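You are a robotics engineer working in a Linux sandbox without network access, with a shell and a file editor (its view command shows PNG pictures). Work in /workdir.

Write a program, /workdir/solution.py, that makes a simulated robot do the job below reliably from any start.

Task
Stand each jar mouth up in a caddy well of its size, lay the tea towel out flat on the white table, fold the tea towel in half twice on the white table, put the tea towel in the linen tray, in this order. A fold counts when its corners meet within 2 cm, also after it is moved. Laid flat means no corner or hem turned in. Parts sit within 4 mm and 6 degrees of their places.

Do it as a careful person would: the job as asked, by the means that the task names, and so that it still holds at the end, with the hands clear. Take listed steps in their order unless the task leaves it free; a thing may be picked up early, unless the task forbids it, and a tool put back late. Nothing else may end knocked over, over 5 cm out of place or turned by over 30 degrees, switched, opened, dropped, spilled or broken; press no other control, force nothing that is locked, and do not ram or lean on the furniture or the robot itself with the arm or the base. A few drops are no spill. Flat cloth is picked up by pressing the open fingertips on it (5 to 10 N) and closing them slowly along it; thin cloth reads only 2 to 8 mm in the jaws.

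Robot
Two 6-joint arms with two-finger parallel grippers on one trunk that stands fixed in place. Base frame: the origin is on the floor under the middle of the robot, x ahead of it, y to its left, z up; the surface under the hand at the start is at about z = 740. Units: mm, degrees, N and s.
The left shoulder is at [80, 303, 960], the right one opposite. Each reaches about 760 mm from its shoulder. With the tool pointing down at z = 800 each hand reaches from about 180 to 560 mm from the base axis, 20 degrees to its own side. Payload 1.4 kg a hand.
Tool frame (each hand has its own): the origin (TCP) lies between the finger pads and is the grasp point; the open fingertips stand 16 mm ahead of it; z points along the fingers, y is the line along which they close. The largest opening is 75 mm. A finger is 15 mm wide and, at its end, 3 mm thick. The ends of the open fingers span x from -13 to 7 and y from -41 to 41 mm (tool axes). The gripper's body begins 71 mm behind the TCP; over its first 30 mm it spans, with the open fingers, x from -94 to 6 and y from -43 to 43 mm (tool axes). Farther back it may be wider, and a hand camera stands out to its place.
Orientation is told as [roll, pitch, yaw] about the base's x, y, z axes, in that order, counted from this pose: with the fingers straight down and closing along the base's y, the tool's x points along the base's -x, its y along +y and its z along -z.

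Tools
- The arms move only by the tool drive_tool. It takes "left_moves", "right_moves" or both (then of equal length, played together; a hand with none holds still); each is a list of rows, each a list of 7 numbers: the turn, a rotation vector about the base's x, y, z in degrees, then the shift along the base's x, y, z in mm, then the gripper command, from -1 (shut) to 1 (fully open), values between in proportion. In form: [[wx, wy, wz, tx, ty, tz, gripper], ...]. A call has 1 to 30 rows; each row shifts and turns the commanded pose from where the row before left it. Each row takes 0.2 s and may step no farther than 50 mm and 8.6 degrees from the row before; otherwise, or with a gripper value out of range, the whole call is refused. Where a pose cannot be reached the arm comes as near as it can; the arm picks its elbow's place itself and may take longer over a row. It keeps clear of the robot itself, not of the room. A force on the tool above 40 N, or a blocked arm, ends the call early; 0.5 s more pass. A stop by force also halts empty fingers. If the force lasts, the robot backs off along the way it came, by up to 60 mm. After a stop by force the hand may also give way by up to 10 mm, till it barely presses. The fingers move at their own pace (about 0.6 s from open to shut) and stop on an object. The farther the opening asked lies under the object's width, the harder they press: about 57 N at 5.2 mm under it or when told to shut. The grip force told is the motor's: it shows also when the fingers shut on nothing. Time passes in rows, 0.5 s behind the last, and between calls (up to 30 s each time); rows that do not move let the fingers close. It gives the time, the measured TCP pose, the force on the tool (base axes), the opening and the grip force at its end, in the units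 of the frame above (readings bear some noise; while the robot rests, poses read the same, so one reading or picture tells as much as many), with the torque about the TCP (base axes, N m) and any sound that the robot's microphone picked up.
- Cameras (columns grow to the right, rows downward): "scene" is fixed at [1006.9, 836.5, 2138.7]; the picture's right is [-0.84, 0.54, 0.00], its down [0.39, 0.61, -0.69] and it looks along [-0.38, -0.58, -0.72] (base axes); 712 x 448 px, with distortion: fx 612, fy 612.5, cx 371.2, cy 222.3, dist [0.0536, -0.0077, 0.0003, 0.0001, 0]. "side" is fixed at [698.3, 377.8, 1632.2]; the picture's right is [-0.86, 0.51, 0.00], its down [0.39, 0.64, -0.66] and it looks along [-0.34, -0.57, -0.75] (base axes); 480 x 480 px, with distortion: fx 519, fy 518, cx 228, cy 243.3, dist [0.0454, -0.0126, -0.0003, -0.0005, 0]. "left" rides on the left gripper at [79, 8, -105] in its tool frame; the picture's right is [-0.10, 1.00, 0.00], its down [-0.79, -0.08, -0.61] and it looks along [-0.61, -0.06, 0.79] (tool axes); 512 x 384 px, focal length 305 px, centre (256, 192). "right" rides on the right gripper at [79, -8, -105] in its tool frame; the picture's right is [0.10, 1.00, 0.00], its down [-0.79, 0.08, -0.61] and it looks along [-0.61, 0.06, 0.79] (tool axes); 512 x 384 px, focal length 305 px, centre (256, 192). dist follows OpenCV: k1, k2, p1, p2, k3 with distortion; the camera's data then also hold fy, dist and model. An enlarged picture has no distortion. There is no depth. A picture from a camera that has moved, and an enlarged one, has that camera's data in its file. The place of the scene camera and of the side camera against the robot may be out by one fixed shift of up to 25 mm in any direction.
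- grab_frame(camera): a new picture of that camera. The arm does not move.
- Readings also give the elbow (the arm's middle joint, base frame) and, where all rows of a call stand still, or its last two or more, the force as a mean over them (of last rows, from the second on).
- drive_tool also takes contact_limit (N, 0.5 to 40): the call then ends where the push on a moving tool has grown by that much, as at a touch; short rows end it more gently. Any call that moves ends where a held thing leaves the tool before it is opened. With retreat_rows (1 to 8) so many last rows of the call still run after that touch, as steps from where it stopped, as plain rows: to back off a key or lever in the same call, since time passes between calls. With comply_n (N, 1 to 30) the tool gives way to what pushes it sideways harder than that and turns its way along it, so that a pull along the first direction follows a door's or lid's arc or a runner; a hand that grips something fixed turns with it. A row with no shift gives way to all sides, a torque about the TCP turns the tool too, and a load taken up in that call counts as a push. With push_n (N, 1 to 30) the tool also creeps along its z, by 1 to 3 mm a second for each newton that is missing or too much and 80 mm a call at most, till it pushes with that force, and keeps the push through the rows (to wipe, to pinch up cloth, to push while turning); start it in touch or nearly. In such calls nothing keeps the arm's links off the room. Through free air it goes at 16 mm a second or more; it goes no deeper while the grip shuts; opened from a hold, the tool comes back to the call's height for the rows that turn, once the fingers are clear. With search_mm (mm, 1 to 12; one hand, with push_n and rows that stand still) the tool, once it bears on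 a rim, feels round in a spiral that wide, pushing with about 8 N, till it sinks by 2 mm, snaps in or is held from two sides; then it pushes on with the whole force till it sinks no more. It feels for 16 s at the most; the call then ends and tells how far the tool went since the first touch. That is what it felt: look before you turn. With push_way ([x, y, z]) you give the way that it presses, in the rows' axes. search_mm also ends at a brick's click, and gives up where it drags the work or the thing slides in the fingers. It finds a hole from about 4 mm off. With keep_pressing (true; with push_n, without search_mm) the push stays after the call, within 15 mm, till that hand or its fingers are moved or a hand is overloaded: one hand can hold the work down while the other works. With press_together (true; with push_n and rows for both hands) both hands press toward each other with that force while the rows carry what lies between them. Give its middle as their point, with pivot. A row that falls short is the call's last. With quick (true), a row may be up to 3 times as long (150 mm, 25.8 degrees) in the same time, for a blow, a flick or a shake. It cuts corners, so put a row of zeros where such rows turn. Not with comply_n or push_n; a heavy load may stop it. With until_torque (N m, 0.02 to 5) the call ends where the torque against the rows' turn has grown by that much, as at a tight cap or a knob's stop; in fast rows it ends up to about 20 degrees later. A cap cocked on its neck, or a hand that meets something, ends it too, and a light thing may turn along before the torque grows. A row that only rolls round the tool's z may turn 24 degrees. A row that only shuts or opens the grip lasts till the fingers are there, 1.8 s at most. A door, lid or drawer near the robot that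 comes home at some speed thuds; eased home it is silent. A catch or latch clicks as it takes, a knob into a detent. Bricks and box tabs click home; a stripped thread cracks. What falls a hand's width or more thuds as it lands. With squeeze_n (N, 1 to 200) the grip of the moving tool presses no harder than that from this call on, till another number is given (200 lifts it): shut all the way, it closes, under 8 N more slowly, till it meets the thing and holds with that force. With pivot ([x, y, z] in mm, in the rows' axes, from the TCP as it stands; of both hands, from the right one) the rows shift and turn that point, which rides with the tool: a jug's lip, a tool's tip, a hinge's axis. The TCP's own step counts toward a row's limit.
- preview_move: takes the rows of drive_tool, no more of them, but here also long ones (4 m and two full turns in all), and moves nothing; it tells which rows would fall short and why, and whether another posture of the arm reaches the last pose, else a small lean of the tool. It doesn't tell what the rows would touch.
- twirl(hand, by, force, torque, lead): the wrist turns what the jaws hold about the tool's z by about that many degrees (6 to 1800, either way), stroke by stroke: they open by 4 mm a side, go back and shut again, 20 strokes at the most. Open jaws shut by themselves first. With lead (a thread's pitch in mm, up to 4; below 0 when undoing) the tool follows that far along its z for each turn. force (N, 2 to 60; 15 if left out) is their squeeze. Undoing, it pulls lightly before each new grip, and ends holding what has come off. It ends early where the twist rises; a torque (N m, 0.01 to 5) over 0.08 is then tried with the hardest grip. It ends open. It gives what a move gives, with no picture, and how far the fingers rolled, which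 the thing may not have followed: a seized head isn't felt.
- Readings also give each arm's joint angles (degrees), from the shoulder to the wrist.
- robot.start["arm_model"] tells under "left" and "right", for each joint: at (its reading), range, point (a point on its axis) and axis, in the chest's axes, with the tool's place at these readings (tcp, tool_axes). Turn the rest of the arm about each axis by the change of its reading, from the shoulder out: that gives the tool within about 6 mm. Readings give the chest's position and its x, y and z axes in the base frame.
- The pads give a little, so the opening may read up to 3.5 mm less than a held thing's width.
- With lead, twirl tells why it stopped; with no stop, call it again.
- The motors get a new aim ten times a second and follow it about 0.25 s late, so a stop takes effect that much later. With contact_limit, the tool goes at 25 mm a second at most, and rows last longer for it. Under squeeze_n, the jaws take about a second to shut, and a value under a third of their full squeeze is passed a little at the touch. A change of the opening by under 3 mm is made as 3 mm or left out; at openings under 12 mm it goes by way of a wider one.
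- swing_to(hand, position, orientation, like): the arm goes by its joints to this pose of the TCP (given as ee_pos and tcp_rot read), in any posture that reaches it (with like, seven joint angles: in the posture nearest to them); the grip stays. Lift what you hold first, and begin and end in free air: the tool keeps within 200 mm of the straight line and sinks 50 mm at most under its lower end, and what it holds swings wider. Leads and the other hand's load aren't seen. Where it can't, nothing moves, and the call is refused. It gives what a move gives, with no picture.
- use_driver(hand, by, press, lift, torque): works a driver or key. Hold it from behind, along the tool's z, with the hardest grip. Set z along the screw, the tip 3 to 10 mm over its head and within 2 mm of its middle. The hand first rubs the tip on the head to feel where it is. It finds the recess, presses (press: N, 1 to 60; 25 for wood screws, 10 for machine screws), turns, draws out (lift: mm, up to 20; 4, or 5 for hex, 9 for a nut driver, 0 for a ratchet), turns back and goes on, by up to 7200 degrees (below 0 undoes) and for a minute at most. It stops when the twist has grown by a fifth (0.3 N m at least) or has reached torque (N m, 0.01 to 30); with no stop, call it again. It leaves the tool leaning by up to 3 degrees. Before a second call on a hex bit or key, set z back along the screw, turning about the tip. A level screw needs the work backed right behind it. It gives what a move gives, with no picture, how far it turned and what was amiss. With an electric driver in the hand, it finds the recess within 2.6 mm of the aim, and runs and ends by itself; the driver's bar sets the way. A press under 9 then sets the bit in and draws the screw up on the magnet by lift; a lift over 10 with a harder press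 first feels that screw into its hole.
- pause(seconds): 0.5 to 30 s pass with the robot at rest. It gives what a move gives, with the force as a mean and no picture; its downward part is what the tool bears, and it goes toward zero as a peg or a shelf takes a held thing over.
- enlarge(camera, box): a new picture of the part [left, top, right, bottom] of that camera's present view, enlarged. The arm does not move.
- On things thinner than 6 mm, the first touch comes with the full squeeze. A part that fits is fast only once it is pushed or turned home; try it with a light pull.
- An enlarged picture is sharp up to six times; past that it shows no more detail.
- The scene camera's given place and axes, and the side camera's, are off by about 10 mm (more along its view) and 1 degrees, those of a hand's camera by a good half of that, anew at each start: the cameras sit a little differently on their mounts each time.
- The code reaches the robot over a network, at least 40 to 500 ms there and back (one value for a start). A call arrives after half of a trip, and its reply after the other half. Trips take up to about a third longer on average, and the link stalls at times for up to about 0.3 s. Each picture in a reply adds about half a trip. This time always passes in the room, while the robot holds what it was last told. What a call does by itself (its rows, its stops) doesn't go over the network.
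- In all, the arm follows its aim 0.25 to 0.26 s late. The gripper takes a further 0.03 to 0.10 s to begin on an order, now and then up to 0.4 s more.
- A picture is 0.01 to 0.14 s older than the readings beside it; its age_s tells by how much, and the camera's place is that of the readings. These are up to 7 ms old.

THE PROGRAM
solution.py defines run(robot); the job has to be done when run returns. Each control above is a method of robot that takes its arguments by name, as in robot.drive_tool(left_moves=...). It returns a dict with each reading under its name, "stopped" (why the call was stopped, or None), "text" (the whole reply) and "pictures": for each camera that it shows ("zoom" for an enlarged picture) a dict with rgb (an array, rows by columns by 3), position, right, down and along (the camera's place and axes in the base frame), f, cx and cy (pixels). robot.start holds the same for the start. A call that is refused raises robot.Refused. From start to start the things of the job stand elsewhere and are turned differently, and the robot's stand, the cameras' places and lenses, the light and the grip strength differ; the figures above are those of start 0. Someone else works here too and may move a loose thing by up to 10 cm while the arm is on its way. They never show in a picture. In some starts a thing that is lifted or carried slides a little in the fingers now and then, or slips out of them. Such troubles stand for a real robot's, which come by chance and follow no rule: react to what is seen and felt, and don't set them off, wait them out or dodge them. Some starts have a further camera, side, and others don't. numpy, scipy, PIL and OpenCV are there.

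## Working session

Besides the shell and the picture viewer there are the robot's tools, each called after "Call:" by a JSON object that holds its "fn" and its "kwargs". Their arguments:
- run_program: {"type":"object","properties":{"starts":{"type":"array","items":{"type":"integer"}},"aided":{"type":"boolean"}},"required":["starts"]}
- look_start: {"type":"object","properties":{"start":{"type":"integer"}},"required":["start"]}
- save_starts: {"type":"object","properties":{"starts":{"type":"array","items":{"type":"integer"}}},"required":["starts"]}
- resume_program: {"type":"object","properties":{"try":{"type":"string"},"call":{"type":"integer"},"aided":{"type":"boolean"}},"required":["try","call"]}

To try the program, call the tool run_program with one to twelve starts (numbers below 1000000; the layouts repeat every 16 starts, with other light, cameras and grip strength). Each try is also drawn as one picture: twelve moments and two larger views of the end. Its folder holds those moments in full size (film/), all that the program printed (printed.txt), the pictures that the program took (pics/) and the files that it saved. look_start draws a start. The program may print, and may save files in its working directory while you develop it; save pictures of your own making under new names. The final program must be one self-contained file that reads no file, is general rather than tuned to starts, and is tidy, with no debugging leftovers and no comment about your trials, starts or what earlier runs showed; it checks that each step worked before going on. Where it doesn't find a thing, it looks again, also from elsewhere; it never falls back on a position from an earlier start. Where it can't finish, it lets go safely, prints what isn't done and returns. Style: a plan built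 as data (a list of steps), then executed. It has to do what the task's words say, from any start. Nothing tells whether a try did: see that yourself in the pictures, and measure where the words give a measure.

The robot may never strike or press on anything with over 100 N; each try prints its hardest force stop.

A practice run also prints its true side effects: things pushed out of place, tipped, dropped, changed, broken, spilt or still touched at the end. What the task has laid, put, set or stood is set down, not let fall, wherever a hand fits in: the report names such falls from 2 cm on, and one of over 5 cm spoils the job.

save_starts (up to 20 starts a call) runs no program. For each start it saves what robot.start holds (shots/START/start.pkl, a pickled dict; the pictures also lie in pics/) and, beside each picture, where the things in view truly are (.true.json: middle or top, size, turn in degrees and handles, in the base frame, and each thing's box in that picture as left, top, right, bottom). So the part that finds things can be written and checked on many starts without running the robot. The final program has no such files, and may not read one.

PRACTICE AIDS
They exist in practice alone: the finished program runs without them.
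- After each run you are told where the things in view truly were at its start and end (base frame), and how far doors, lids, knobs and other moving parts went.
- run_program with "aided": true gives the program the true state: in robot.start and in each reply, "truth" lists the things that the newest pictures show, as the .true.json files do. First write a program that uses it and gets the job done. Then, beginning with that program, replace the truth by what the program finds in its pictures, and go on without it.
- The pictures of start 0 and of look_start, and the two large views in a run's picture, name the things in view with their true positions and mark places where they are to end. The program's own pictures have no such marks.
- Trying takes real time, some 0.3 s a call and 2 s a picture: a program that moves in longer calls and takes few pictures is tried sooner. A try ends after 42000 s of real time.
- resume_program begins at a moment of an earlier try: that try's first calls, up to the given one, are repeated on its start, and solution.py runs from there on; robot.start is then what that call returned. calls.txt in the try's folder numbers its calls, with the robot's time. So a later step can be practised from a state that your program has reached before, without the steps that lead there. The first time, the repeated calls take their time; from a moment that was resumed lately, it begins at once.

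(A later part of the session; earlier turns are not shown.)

```bash
cd /workdir; cat > /tmp/e.py <<'E'
s=open('/workdir/dev/kit5.py').read()
s=s[:s.index('def peel_plan')]+'''def peel_plan(st,h,corner,inward,along,entry=70,lift=55):
    """along: from the corner toward the middle"""
    po,pc=h.pulls; O,C=po.arm,pc.arm; grip=corner+52*inward+15*along
    back=(corner+entry*along-po.track[0])@along*along
    stops=np.array([back-70*inward+30*UP]*3+[back-62*inward+3*UP,back+10*inward+3*UP,back*.6+6*inward+2*UP,0*UP,0*UP,0*UP,0*UP])
    path=O.shift_tip(np.tile(h.paths[O][SUBSTEPS],(len(stops),1)),stops); n=np.arange(len(stops))*SUBSTEPS
    path=resample(path,n,np.arange(n[-1]+1))
    track=grip+np.outer([0,12,lift,lift,lift,lift-10,20],UP)-np.outer([0,4,22,22,22,22,16],inward)+np.outer([0,0,8,8,8,6,2],along)
    g=Haul(st,[],PEEL); g.pulls=[Pull(C,track,np.full(len(track),bearing(-inward)),-10*along+12*UP)]; g.paths={O:path}
    g.cost,g.paths[C]=g.steer(g.pulls[0])
    gap=gap_between(O,path,C,g.paths[C],(HOOK.opening,20))[::SUBSTEPS].round() if g.cost<1e3 else None; del g.paths[O]
    return g,path,(round(g.cost,1),(O.slack(path).min()/DEG).round(),st.room.clearance(O,path,HOOK.opening).min().round(),gap)
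def hook_run(st,h,g,plough,tw):
    rig=st.rig; po,pc=h.pulls; O,C=po.arm,pc.arm; mid=lambda k:np.mean([p.track[k] for p in h.pulls],0); both=[O.name+'!',C.name+'!']; S=SUBSTEPS
    at=surroundings(at_height((g.pulls[0].track[0]+po.track[0])/2,740.),110,60)
    O.opening=HOOK.opening; st.travel(O,plough[0],rest=1); C.opening=PEEL.opening; st.travel(C,g.paths[C][0],rest=2)
    g.pinch(); tell(st,'pinched',hands(st))
    rig.follow({O:plough[2*S:3*S+1],C:g.paths[C][2*S:3*S+1]},speed=.4,rest=2); rig.settle({O:plough[3*S]},within=1.5,tries=3); tell(st,'outside',hands(st)); film(st,at,both[:1]+['scene'],'outside')
    rig.follow({O:plough[3*S:4*S+1],C:g.paths[C][3*S:4*S+1]},speed=.25,rest=2); tell(st,'inside',hands(st)); film(st,at,both[:1],'inside')
    rig.follow({O:plough[4*S:6*S+1],C:g.paths[C][4*S:6*S+1]},speed=.2,rest=2); rig.settle({O:plough[6*S]},within=1.5,tries=2); tell(st,'middle',hands(st)); film(st,at,both[:1]+['scene'],'middle')
    y=O.pose[1][:,1]; y=-y*np.sign(y[2])
    with suppress(Slip): rig.follow({O:[O.shift_tip(plough[6*S],y*HOOK.opening*.3)]},speed=.15,opening=4.); rig.set_jaws({O:0.})
    tell(st,'hooked',hands(st))
    rig.follow({C:g.paths[C][6*S:7*S+1]},speed=.3); g.release(); tell(st,'let go'); film(st,at,both[:1],'hooked')
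    C.opening=h.kind.opening; st.travel(C,h.paths[C][0],rest=1)
    for n in range(3):
        h.press([C],h.kind.force+2*n); loop_gather(h,C); tell(st,'closed',(C.tip-pc.track[0]).round(1),hands(st)); film(st,None,[C.name+'!'],'shut')
        if C.width>1.4: break
        rig.follow({C:[h.shifted(C,SUBSTEPS,NEAR*UP)]},speed=.3); rig.set_jaws({C:h.kind.opening})
    top=(TOP+1)*SUBSTEPS; h.advance(2*SUBSTEPS,top); h.stretch(top,top+SUBSTEPS); tell(st,'top',round(norm(O.tip-C.tip))); film(st,surroundings(at_height(mid(TOP),TABLE_Z),100,170),['scene','side'],'top')
    last=-2*SUBSTEPS-1; h.advance(top+SUBSTEPS,top+3*SUBSTEPS); tell(st,'touch'); film(st,surroundings(at_height(mid(TOP+2),TABLE_Z),120,120),['scene'],'touch'); h.advance(top+3*SUBSTEPS,last); rig.settle({a:p[last] for a,p in h.paths.items()},within=5,tries=1); tell(st,'laid',hands(st)); film(st,None,both[:1],'laid')
    rig.set_jaws({O:14.}); rig.follow({O:h.paths[O][-2*SUBSTEPS:]},speed=.3); tell(st,'unhooked')
    rig.set_jaws({C:h.kind.opening}); rig.follow({C:h.paths[C][-2*SUBSTEPS:]},speed=.4)
    way=unit(at_height(pc.track[-1]-pc.track[-3],0.)); c=loc(st,way,'released'); st.park(); film(st,surroundings(at_height(mid(-2),TABLE_Z)-70*way,125),['scene','side'],'free'); film(st,surroundings(c.mean(0),45),['scene'],'end')
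    return way
'''
open('/workdir/dev/kit5.py','w').write(s)
s=open('/workdir/dev/t48.py').read()
s=s.replace("[(455,5,0),(480,70,-35)]","[(455,5,0)]").replace("sorted(hook_lays(st,q,-R[:,1]),key=lambda o:o[0])[:8]","[o for o in sorted(hook_lays(st,q,-R[:,1]),key=lambda o:o[0]) if o[1][0].flip>0][:3]").replace("print('      peel',peel_plan(st,h,q[k],R[:,1],s*R[:,0])[2])","g,_,r=peel_plan(st,h,q[k],R[:,1],s*R[:,0]); print('      peel',r); show(g)")
open('/workdir/dev/t48.py','w').write(s)
E
python3 /tmp/e.py; cat > dev/x_r.py <<'E'
def experiment(robot):
    st=take_over(robot,'/workdir/runs/026_start1/t325.pk'); watch_work(st,False); w=TowelWork(st); lenient(); rig=st.rig; n=variant()
    st.room.towel=table_points(st.room.table)[:,:2]
    tw=w.towel; q=true_box(st,tw); inward=np.array([0,1.,0]); st.park()
    h=best_of(Hooked,st,[o for o in hook_lays(st,q,-inward) if o[1][0].flip>0])
    k=norm(q-[300,-100,740]).argmin(); j=norm(q-[600,-100,740]).argmin(); along=unit(q[j]-q[k])
    g,path,r=peel_plan(st,h,q[k],left_of(along),along); say(r)
    hook_run(st,h,g,path,tw)
E
python3 build.py x_r.py; python3 dev/t48.py
```

```text
3334 lines
455 0 89.6 6.2 48 [('r', array([463., -72.]), array([ 553., -140.]), array([313.,  47.])), ('l', array([463.,  58.]), array([637., -41.]), array([426., 150.]))] 1.0
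    r lean [ 0  0  0  0  0  0  0  0  0  9  9 19] cant [58 58 58 58 58 58 58 58 43 28 28 13] yaw [ 90  90  77  63  50  50  50  50  50  71  71 108]
    l lean [-10 -10 -10  -9  -7  -7  -7  -9 -10 -10 -10   0] cant [ 0  0 15 30 45 45 45 30 15  0  0  0] yaw [ -90  -90  -48  -46  -54  -54  -54  -59  -74 -130 -130  -71]
Traceback (most recent call last):
  File "/workdir/dev/t48.py", line 18, in <module>
    for k,s in((1,1),(2,-1)): g,_,r=peel_plan(st,h,q[k],R[:,1],s*R[:,0]); print('      peel',r); show(g)
                                    ~~~~~~~~~^^^^^^^^^^^^^^^^^^^^^^^^^^^
  File "<string>", line 38, in peel_plan
  File "/workdir/dev/sol.py", line 2327, in __init__
    self.cost += 1e3 * (self.mutual_gap < 8)
    ^^^^^^^^^
AttributeError: 'Haul' object has no attribute 'cost'
```

```bash
cd /workdir; sed -i 's/g=Haul(st,\[\],PEEL); g.pulls/g=Haul.__new__(Haul); g.kind,g.station,g.rig,g.room,g.stretching=PEEL,st,st.rig,st.room,False; g.pulls/' dev/kit5.py; sed -i 's/posture += 8 \* lean \*\* 2 \* (1 if at_rest else 0.3)/posture += 8 * (lean ** 2 + cant ** 2) * (2 if at_rest else 0.5)/' src/72_towel_haul.py; sed -i 's/flip>0\]\[:3\]/flip>0][:5]/' dev/t48.py; python3 build.py x_r.py; python3 dev/t48.py
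```

```text
3334 lines
455 0 89.6 12.5 47 [('r', array([463., -72.]), array([ 553., -140.]), array([313.,  47.])), ('l', array([463.,  58.]), array([637., -41.]), array([426., 150.]))] 1.0
    r lean [ 0  0  0  0  0  0  0  0  0  7 14 14] cant [58 58 58 58 58 58 58 58 58 43 43 43] yaw [ 90  90  77  63  50  50  50  50  50  64  78 108]
    l lean [-10 -10 -10  -9  -7  -7  -7   0   0   0   0   0] cant [ 0  0 15 30 45 45 45 30 15  0  0  0] yaw [-90 -90 -48 -46 -54 -54 -54 -40 -40 -74 -73 -71]
      peel (np.float64(5.2), np.float64(23.0), np.float64(14.0), array([63., 36., 56., 62., 32., 69., 70., 60., 75., 39.]))
    l lean [ 0  0  0 10  0  0  0  0] cant [-3 -3 -3 12 12 -3 -3 -3] yaw [105 105 105 -34 -75 105 105 105]
      peel (np.float64(20.3), np.float64(7.0), np.float64(14.0), array([55., 33., 72., 58., 12., 33., 56., 52., 60., 63.]))
    l lean [-40 -39 -27 -11 -11 -15 -15 -15] cant [  3 -12 -27 -57 -57 -42 -42 -42] yaw [-26 -29 -38 -66 -66 -61 -61 -61]
455 0 91.1 16.9 53 [('r', array([463., -72.]), array([638.,  47.]), array([ 412., -157.])), ('l', array([463.,  58.]), array([555., 147.]), array([330., -27.]))] 1.0
    r lean [  0   0  -5 -10  -8  -8 -15  -5  -5  -7   0   0] cant [58 58 58 58 73 73 58 58 58 43 43 28] yaw [ 90  90  92  78  69  69  66  88 103 116 130 130]
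    l lean [-10 -10 -10 -20 -20 -20 -20 -10 -10 -10 -10 -10] cant [0 0 0 0 0 0 0 0 0 0 0 0] yaw [-90 -90 -77 -63 -50 -50 -50 -50 -50 -50 -50 -50]
      peel (np.float64(5.2), np.float64(23.0), np.float64(14.0), array([63., 36., 56., 62., 32., 69., 70., 60., 75., 39.]))
    l lean [ 0  0  0 10  0  0  0  0] cant [-3 -3 -3 12 12 -3 -3 -3] yaw [105 105 105 -34 -75 105 105 105]
      peel (np.float64(20.3), np.float64(7.0), np.float64(14.0), array([55., 33., 72., 58., 12., 33., 56., 52., 60., 63.]))
    l lean [-40 -39 -27 -11 -11 -15 -15 -15] cant [  3 -12 -27 -57 -57 -42 -42 -42] yaw [-26 -29 -38 -66 -66 -61 -61 -61]
455 0 92.1 17.2 51 [('r', array([463., -72.]), array([ 517., -100.]), array([313., 126.])), ('l', array([463.,  58.]), array([617., -16.]), array([443., 208.]))] 1.0
    r lean [ 0  0  0  0  0  0  0  0  5 14  9 26] cant [58 58 58 58 58 58 58 58 58 43 28 28] yaw [ 90  90  73  57  40  40  40  40  52  68  61 106]
    l lean [20 30 19  9  0  0  0  0  0 10 10 10] cant [  0   0 -15 -30 -45 -45 -45 -30 -15   0   0   0] yaw [ -90  -90  -71  -53  -50  -50  -50  -50  -50 -140 -140 -140]
      peel (np.float64(5.2), np.float64(23.0), np.float64(14.0), array([63., 36., 56., 62., 32., 69., 70., 60., 75., 39.]))
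    l lean [ 0  0  0 10  0  0  0  0] cant [-3 -3 -3 12 12 -3 -3 -3] yaw [105 105 105 -34 -75 105 105 105]
      peel (np.float64(20.3), np.float64(7.0), np.float64(14.0), array([55., 33., 72., 58., 12., 33., 56., 52., 60., 63.]))
    l lean [-40 -39 -27 -11 -11 -15 -15 -15] cant [  3 -12 -27 -57 -57 -42 -42 -42] yaw [-26 -29 -38 -66 -66 -61 -61 -61]
455 0 92.1 16.6 40 [('r', array([463., -72.]), array([ 534., -200.]), array([294., -13.])), ('l', array([463.,  58.]), array([ 618., -101.]), array([407.,  90.]))] 1.0
    r lean [ 0  0  0  0  0  0  0  0  5 14 14 26] cant [58 58 58 58 58 58 58 58 58 43 43 28] yaw [ 90  90  77  63  50  50  50  50  62  93  93 116]
    l lean [-10 -10 -10  -9  -7  -7  -7  -9 -10 -10 -10 -10] cant [ 0  0 15 30 45 45 45 30 15  0  0  0] yaw [ -90  -90  -48  -46  -54  -54  -54  -59  -74 -130 -130 -130]
      peel (np.float64(5.2), np.float64(23.0), np.float64(14.0), array([63., 36., 56., 62., 32., 69., 70., 60., 75., 39.]))
    l lean [ 0  0  0 10  0  0  0  0] cant [-3 -3 -3 12 12 -3 -3 -3] yaw [105 105 105 -34 -75 105 105 105]
      peel (np.float64(20.3), np.float64(7.0), np.float64(14.0), array([55., 33., 72., 58., 12., 33., 56., 52., 60., 63.]))
    l lean [-40 -39 -27 -11 -11 -15 -15 -15] cant [  3 -12 -27 -57 -57 -42 -42 -42] yaw [-26 -29 -38 -66 -66 -61 -61 -61]
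455 0 95.2 16.9 53 [('r', array([463., -72.]), array([637., 107.]), array([412., -97.])), ('l', array([463.,  58.]), array([554., 207.]), array([329.,  33.]))] 1.0
    r lean [  0   0  -5 -10 -20 -20  -8  -6  -5  -7   0  -7] cant [58 58 58 58 58 58 73 73 58 43 43 43] yaw [ 90  90  92  78  55  55  69  94 103 116 130 116]
    l lean [-10 -10 -10 -20 -20 -20 -20 -10 -10 -10 -10 -10] cant [0 0 0 0 0 0 0 0 0 0 0 0] yaw [-90 -90 -77 -63 -50 -50 -50 -50 -50 -50 -50 -50]
      peel (np.float64(5.2), np.float64(23.0), np.float64(14.0), array([63., 36., 56., 62., 32., 69., 70., 60., 75., 39.]))
    l lean [ 0  0  0 10  0  0  0  0] cant [-3 -3 -3 12 12 -3 -3 -3] yaw [105 105 105 -34 -75 105 105 105]
      peel (np.float64(20.3), np.float64(7.0), np.float64(14.0), array([55., 33., 72., 58., 12., 33., 56., 52., 60., 63.]))
    l lean [-40 -39 -27 -11 -11 -15 -15 -15] cant [  3 -12 -27 -57 -57 -42 -42 -42] yaw [-26 -29 -38 -66 -66 -61 -61 -61]
```

```bash
cd /workdir; ls src dev; wc -l src/*; cat dev/x_r.py; cat dev/kit5.py
```

```text
dev:
__pycache__
c.sh
ed.py
fake.py
harness.py
jr.py
kin.py
kit.py
kit2.py
kit3.py
kit3_hook.txt
kit4.py
kit5.py
lg.py
mont.py
o.sh
old
pick.py
pics.py
pnp.pkl
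r.sh
r2.sh
replay.py
rows.py
s.sh
seq.py
smoke.sh
sol.py
t1.py
t10.py
t11.py
t12.py
t13.py
t14.py
t15.py
t16.py
t17.py
t18.py
t19.py
t2.py
t20.py
t21.py
t22.py
t23.py
t24.py
t25.py
t26.py
t27.py
t28.py
t29.py
t3.py
t30.py
t31.py
t32.py
t33.py
t34.py
t35.py
t36.py
t37.py
t38.py
t39.py
t3b.py
t4.py
t40.py
t41.py
t42.py
t43.py
t44.py
t45.py
t46.py
t47.py
t48.py
t5.py
t6.py
t7.py
t8.py
t9.py
truth.py
tw.py
vis0.py
x_calib.py
x_full.py
x_jars.py
x_r.py
x_r1.py
x_r2.py
x_r3.py
x_smoke.py
x_smoke2.py
x_towel.py
xbot.py

src:
00_head.py
10_arm.py
20_rig.py
30_view.py
35_calib.py
40_find.py
42_jars_see.py
43_close.py
45_room.py
50_station.py
55_survey.py
60_jar_plan.py
62_jar_move.py
70_towel_see.py
72_towel_haul.py
74_towel_steps.py
80_plan.py
   106 src/00_head.py
   195 src/10_arm.py
   144 src/20_rig.py
   144 src/30_view.py
   250 src/35_calib.py
   148 src/40_find.py
   145 src/42_jars_see.py
    99 src/43_close.py
    80 src/45_room.py
   160 src/50_station.py
   173 src/55_survey.py
   119 src/60_jar_plan.py
   252 src/62_jar_move.py
   221 src/70_towel_see.py
   304 src/72_towel_haul.py
   340 src/74_towel_steps.py
    41 src/80_plan.py
  2921 total
def experiment(robot):
    st=take_over(robot,'/workdir/runs/026_start1/t325.pk'); watch_work(st,False); w=TowelWork(st); lenient(); rig=st.rig; n=variant()
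    st.room.towel=table_points(st.room.table)[:,:2]
    tw=w.towel; q=true_box(st,tw); inward=np.array([0,1.,0]); st.park()
    h=best_of(Hooked,st,[o for o in hook_lays(st,q,-inward) if o[1][0].flip>0])
    k=norm(q-[300,-100,740]).argmin(); j=norm(q-[600,-100,740]).argmin(); along=unit(q[j]-q[k])
    g,path,r=peel_plan(st,h,q[k],left_of(along),along); say(r)
    hook_run(st,h,g,path,tw)
def hands(st): return [(a.name[0],(a.tip-[0,0,740]).round(),round(float(abs(np.arcsin(a.pose[1][2,1]))/DEG)),round(float(np.arcsin(a.pose[1][2,0])/DEG)),round(a.force[2]),a.width,round(a.grip_force)) for a in st.arms]
def tell(st,label,*a): say(label,*a,*state(st)[:2]); return towel_truth(st,SPY)
HOOK=Pinch(opening=46,lead=0,strictness=12,within=1.5,drop=14,cant=58*DEG)
LOOP=Pinch(opening=72,lead=0,strictness=12,within=2.5,drop=10,drag=140,force=8)
PEEL=Pinch(opening=64,lead=32,strictness=6,within=3,drop=20,force=6,bulk=1,cant=3.2*DEG)
class Hooked(Haul):
    def steer(h,pull):
        k=h.kind; h.kind=getattr(pull,'kind',k)
        try: return super().steer(pull)
        finally: h.kind=k
def hook_lays(st,corners,open_side,roll_o=8,roll_c=8,inset=42,z=27,kind=LOOP):
    sides=side_lengths(corners); out=[]
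    for side in np.argsort(sides)[:2]:
        a,b,c,d=np.roll(corners,-side,axis=0); s,e=(a+d)/2,(b+c)/2; along=unit(e-s); o=int(along@open_side>0); lf=left_of(along)
        grips=np.array([s+(18,inset)[o]*along,e-(inset,18)[o]*along])+roll_c*lf
        for cost,pulls,k,stretch in lays(st,grips,[lf]*2,along,(sides[side],sides[side-1]/2),kind,sides[side]-18-inset+22):
            p=pulls[o]; line=at_height(p.track-pulls[1-o].track,0.); way=unit(at_height(pulls[0].sweep+pulls[1].sweep,0.))
            p.kind=HOOK; p.outward=np.unwrap(bearing(line)); p.flip=-np.sign(left_of(line[-1])@way); p.sweep=45*unit(line[-1])+8*UP
            p.track[:2]+=(roll_o-roll_c)*lf; p.track[:2,2]=TABLE_Z+z+np.array([0,8]); p.track[-2:,2]+=HOOK.drop-kind.drop; p.track[2:]+=np.outer([20,25,27,27,25,18,10,2,0],UP)+np.outer([0,0,0,0,3,12,17,20,20],way)
            out.append((cost,[p,pulls[1-o]],k,stretch))
    return out
def loop_gather(h,arm,loop=36,easing=10):
    rig=h.rig
    with suppress(Slip): rig.send({arm:np.tile(arm.aim,(5,1))},np.linspace(h.kind.opening,loop,5))
    with suppress(Slip):
        goal=arm.shift_tip(arm.joints,easing*UP); rig.follow({arm:[(arm.joints+goal)/2]}); rig.settle({arm:goal},within=3,tries=3)
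    for _ in range(3):
        with suppress(Slip): rig.set_jaws({arm:0.}); break
    with suppress(Slip): rig.follow({arm:[arm.shift_tip(arm.joints,10*UP)]},rest=2)
def peel_plan(st,h,corner,inward,along,entry=70,lift=55):
    """along: from the corner toward the middle"""
    po,pc=h.pulls; O,C=po.arm,pc.arm; grip=corner+52*inward+15*along
    back=(corner+entry*along-po.track[0])@along*along
    stops=np.array([back-70*inward+30*UP]*3+[back-62*inward+3*UP,back+10*inward+3*UP,back*.6+6*inward+2*UP,0*UP,0*UP,0*UP,0*UP])
    path=O.shift_tip(np.tile(h.paths[O][SUBSTEPS],(len(stops),1)),stops); n=np.arange(len(stops))*SUBSTEPS
    path=resample(path,n,np.arange(n[-1]+1))
    track=grip+np.outer([0,12,lift,lift,lift,lift-10,20],UP)-np.outer([0,4,22,22,22,22,16],inward)+np.outer([0,0,8,8,8,6,2],along)
    g=Haul.__new__(Haul); g.kind,g.station,g.rig,g.room,g.stretching=PEEL,st,st.rig,st.room,False; g.pulls=[Pull(C,track,np.full(len(track),bearing(-inward)),-10*along+12*UP)]; g.paths={O:path}
    g.cost,g.paths[C]=g.steer(g.pulls[0])
    gap=gap_between(O,path,C,g.paths[C],(HOOK.opening,20))[::SUBSTEPS].round() if g.cost<1e3 else None; del g.paths[O]
    return g,path,(round(g.cost,1),(O.slack(path).min()/DEG).round(),st.room.clearance(O,path,HOOK.opening).min().round(),gap)
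def hook_run(st,h,g,plough,tw):
    rig=st.rig; po,pc=h.pulls; O,C=po.arm,pc.arm; mid=lambda k:np.mean([p.track[k] for p in h.pulls],0); both=[O.name+'!',C.name+'!']; S=SUBSTEPS
    at=surroundings(at_height((g.pulls[0].track[0]+po.track[0])/2,740.),110,60)
    O.opening=HOOK.opening; st.travel(O,plough[0],rest=1); C.opening=PEEL.opening; st.travel(C,g.paths[C][0],rest=2)
    g.pinch(); tell(st,'pinched',hands(st))
    rig.follow({O:plough[2*S:3*S+1],C:g.paths[C][2*S:3*S+1]},speed=.4,rest=2); rig.settle({O:plough[3*S]},within=1.5,tries=3); tell(st,'outside',hands(st)); film(st,at,both[:1]+['scene'],'outside')
    rig.follow({O:plough[3*S:4*S+1],C:g.paths[C][3*S:4*S+1]},speed=.25,rest=2); tell(st,'inside',hands(st)); film(st,at,both[:1],'inside')
    rig.follow({O:plough[4*S:6*S+1],C:g.paths[C][4*S:6*S+1]},speed=.2,rest=2); rig.settle({O:plough[6*S]},within=1.5,tries=2); tell(st,'middle',hands(st)); film(st,at,both[:1]+['scene'],'middle')
    y=O.pose[1][:,1]; y=-y*np.sign(y[2])
    with suppress(Slip): rig.follow({O:[O.shift_tip(plough[6*S],y*HOOK.opening*.3)]},speed=.15,opening=4.); rig.set_jaws({O:0.})
    tell(st,'hooked',hands(st))
    rig.follow({C:g.paths[C][6*S:7*S+1]},speed=.3); g.release(); tell(st,'let go'); film(st,at,both[:1],'hooked')
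    C.opening=h.kind.opening; st.travel(C,h.paths[C][0],rest=1)
    for n in range(3):
        h.press([C],h.kind.force+2*n); loop_gather(h,C); tell(st,'closed',(C.tip-pc.track[0]).round(1),hands(st)); film(st,None,[C.name+'!'],'shut')
        if C.width>1.4: break
        rig.follow({C:[h.shifted(C,SUBSTEPS,NEAR*UP)]},speed=.3); rig.set_jaws({C:h.kind.opening})
    top=(TOP+1)*SUBSTEPS; h.advance(2*SUBSTEPS,top); h.stretch(top,top+SUBSTEPS); tell(st,'top',round(norm(O.tip-C.tip))); film(st,surroundings(at_height(mid(TOP),TABLE_Z),100,170),['scene','side'],'top')
    last=-2*SUBSTEPS-1; h.advance(top+SUBSTEPS,top+3*SUBSTEPS); tell(st,'touch'); film(st,surroundings(at_height(mid(TOP+2),TABLE_Z),120,120),['scene'],'touch'); h.advance(top+3*SUBSTEPS,last); rig.settle({a:p[last] for a,p in h.paths.items()},within=5,tries=1); tell(st,'laid',hands(st)); film(st,None,both[:1],'laid')
    rig.set_jaws({O:14.}); rig.follow({O:h.paths[O][-2*SUBSTEPS:]},speed=.3); tell(st,'unhooked')
    rig.set_jaws({C:h.kind.opening}); rig.follow({C:h.paths[C][-2*SUBSTEPS:]},speed=.4)
    way=unit(at_height(pc.track[-1]-pc.track[-3],0.)); c=loc(st,way,'released'); st.park(); film(st,surroundings(at_height(mid(-2),TABLE_Z)-70*way,125),['scene','side'],'free'); film(st,surroundings(c.mean(0),45),['scene'],'end')
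    return way
```

Call:
{"fn": "resume_program", "kwargs": {"try": "053_start1", "call": 377, "aided": true}}

```text
start 1: the program ran to its end; ended at 931 s after 64 calls; force stops 0; side effects: none; picture: runs/067_start1/film.png
truly, at the start (base frame, mm): jar caddy middle [563.0, 397.0, 757.0], turned -108.0 degrees; small washed jar middle [315.0, 358.0, 773.0], turned 122.0 degrees; small washed jar middle [332.0, 94.0, 773.0], turned -70.0 degrees; large washed jar middle [498.0, 188.0, 787.0], turned 0.0 degrees; large washed jar middle [415.0, 139.0, 787.0], turned -31.0 degrees; tea towel middle [500.0, -30.0, 761.0], its own corners [[495.0, -18.0, 745.0], [471.0, -165.0, 755.0], [515.0, -67.0, 799.0], [549.0, 115.0, 741.0]], 24% lying open; white table top [542.0, -35.0, 740.0], turned 90.0 degrees; tray top [442.0, -355.0, 744.0], turned -90.0 degrees; linen tray middle [442.0, -355.0, 752.0], turned -90.0 degrees
truly, at the end (base frame, mm): jar caddy middle [559.0, 400.0, 757.0], turned -108.0 degrees; small washed jar middle [512.0, 415.0, 783.0], turned 52.0 degrees; small washed jar middle [453.0, 433.0, 783.0], turned -5.0 degrees; large washed jar middle [581.0, 392.0, 797.0], turned 5.0 degrees; large washed jar middle [655.0, 369.0, 797.0], turned -1.0 degrees; tea towel middle [415.0, 55.0, 746.0], its own corners [[396.0, -71.0, 754.0], [384.0, -64.0, 753.0], [381.0, -47.0, 749.0], [396.0, -49.0, 746.0]], 28% lying open; white table top [542.0, -35.0, 740.0], turned 90.0 degrees; tray top [442.0, -355.0, 744.0], turned -90.0 degrees; linen tray middle [442.0, -355.0, 752.0], turned -90.0 degrees
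```

```bash
cd /workdir; cat dev/r2.sh; dev/r2.sh 1
```

```text
#!/bin/bash
cd /workdir; date; L=$(ls -d runs/*/ | tail -${1:-2}); for d in $L; do echo $d; cat $d/out.txt | dev/c.sh | grep -v "see_towel\|END" | cut -d' ' -f3- | cut -c1-250; done
python3 - $L <<'G'
import sys,cv2,numpy as np
ims=[cv2.imread(d+'film1.png') for d in sys.argv[1:]]; cv2.imwrite('/workdir/view/a.png',np.vstack([i for i in ims if i is not None]))
G
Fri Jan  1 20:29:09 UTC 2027
runs/067_start1/
VARIANT 2
c12.5 gap48 r [459 -71]>[313 46] l [444 59]>[426 150]
np.float644.3 np.float6423.0 np.float6414.0 [66 54 59 64 31 68 47 80 68 66]
pinch [[ 2 21 8]] [[298 -57 8] [298 -58 20] [606 -80 6] [610 -73 1]] [12 9 312 308 308 312] [3.9 16 45.6 0]
pinched [l [314 -58 8] 3 11 -2 3.9 16 r [ 374 -146 57] 58 0 1 45.6 0] [[298 -57 8] [298 -58 20] [606 -80 6] [610 -73 1]] [12 9 312 308 308 312]
outside [l [319 -66 50] 11 0 -1 3.9 16 r [ 373 -138 30] 58 -1 0 45.6 0] [[304 -69 52] [305 -66 65] [602 -81 5] [606 -73 1]] [13 9 305 303 301 307]
inside [l [318 -66 51] 11 0 -1 3.9 16 r [366 -69 27] 58 0 -2 45.6 0] [[303 -69 52] [304 -66 65] [602 -81 6] [606 -73 1]] [13 9 306 303 302 308]
middle [l [317 -68 46] 4 0 0 3.9 16 r [459 -71 27] 58 0 1 45.6 0] [[303 -72 48] [305 -72 61] [604 -80 6] [607 -71 1]] [13 10 307 303 303 307]
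hooked [l [317 -68 46] 4 0 1 3.9 16 r [458 -79 15] 58 0 2 2.3 60] [[304 -73 49] [306 -73 61] [604 -79 6] [606 -71 1]] [12 9 306 303 303 306]
let go [[304 -111 1] [299 -112 1] [604 -79 6] [606 -71 1]] [5 9 304 307 301 309]
closed [-4.1 3.7 14.6] [l [440 63 15] 1 -10 -2 2.7 60 r [459 -79 14] 58 0 1 2.3 60] [[302 -105 1] [297 -107 1] [600 -54 5] [602 -48 1]] [5 7 306 308 303 311]
top 151 [[518 -163 39] [510 -159 43] [553 -190 91] [570 -186 75]] [10 24 68 72 69 74]
touch [[476 -122 13] [455 -110 14] [474 -117 31] [483 -108 17]] [24 19 16 26 19 28]
laid [l [427 147 12] 1 0 4 2.7 60 r [322 53 20] 45 14 2 2.3 60] [[401 -63 17] [389 -56 16] [381 -36 10] [398 -42 9]] [14 18 23 22 34 18]
unhooked [[401 -62 15] [389 -56 14] [386 -38 9] [400 -40 6]] [13 14 24 19 29 21]
released [[399 -63 14] [387 -56 13] [384 -39 9] [399 -41 6]] [14 15 23 18 29 20]
local [[-14 6 4] [0 8 2] [13 -3 -2] [1 -11 -4]]
```

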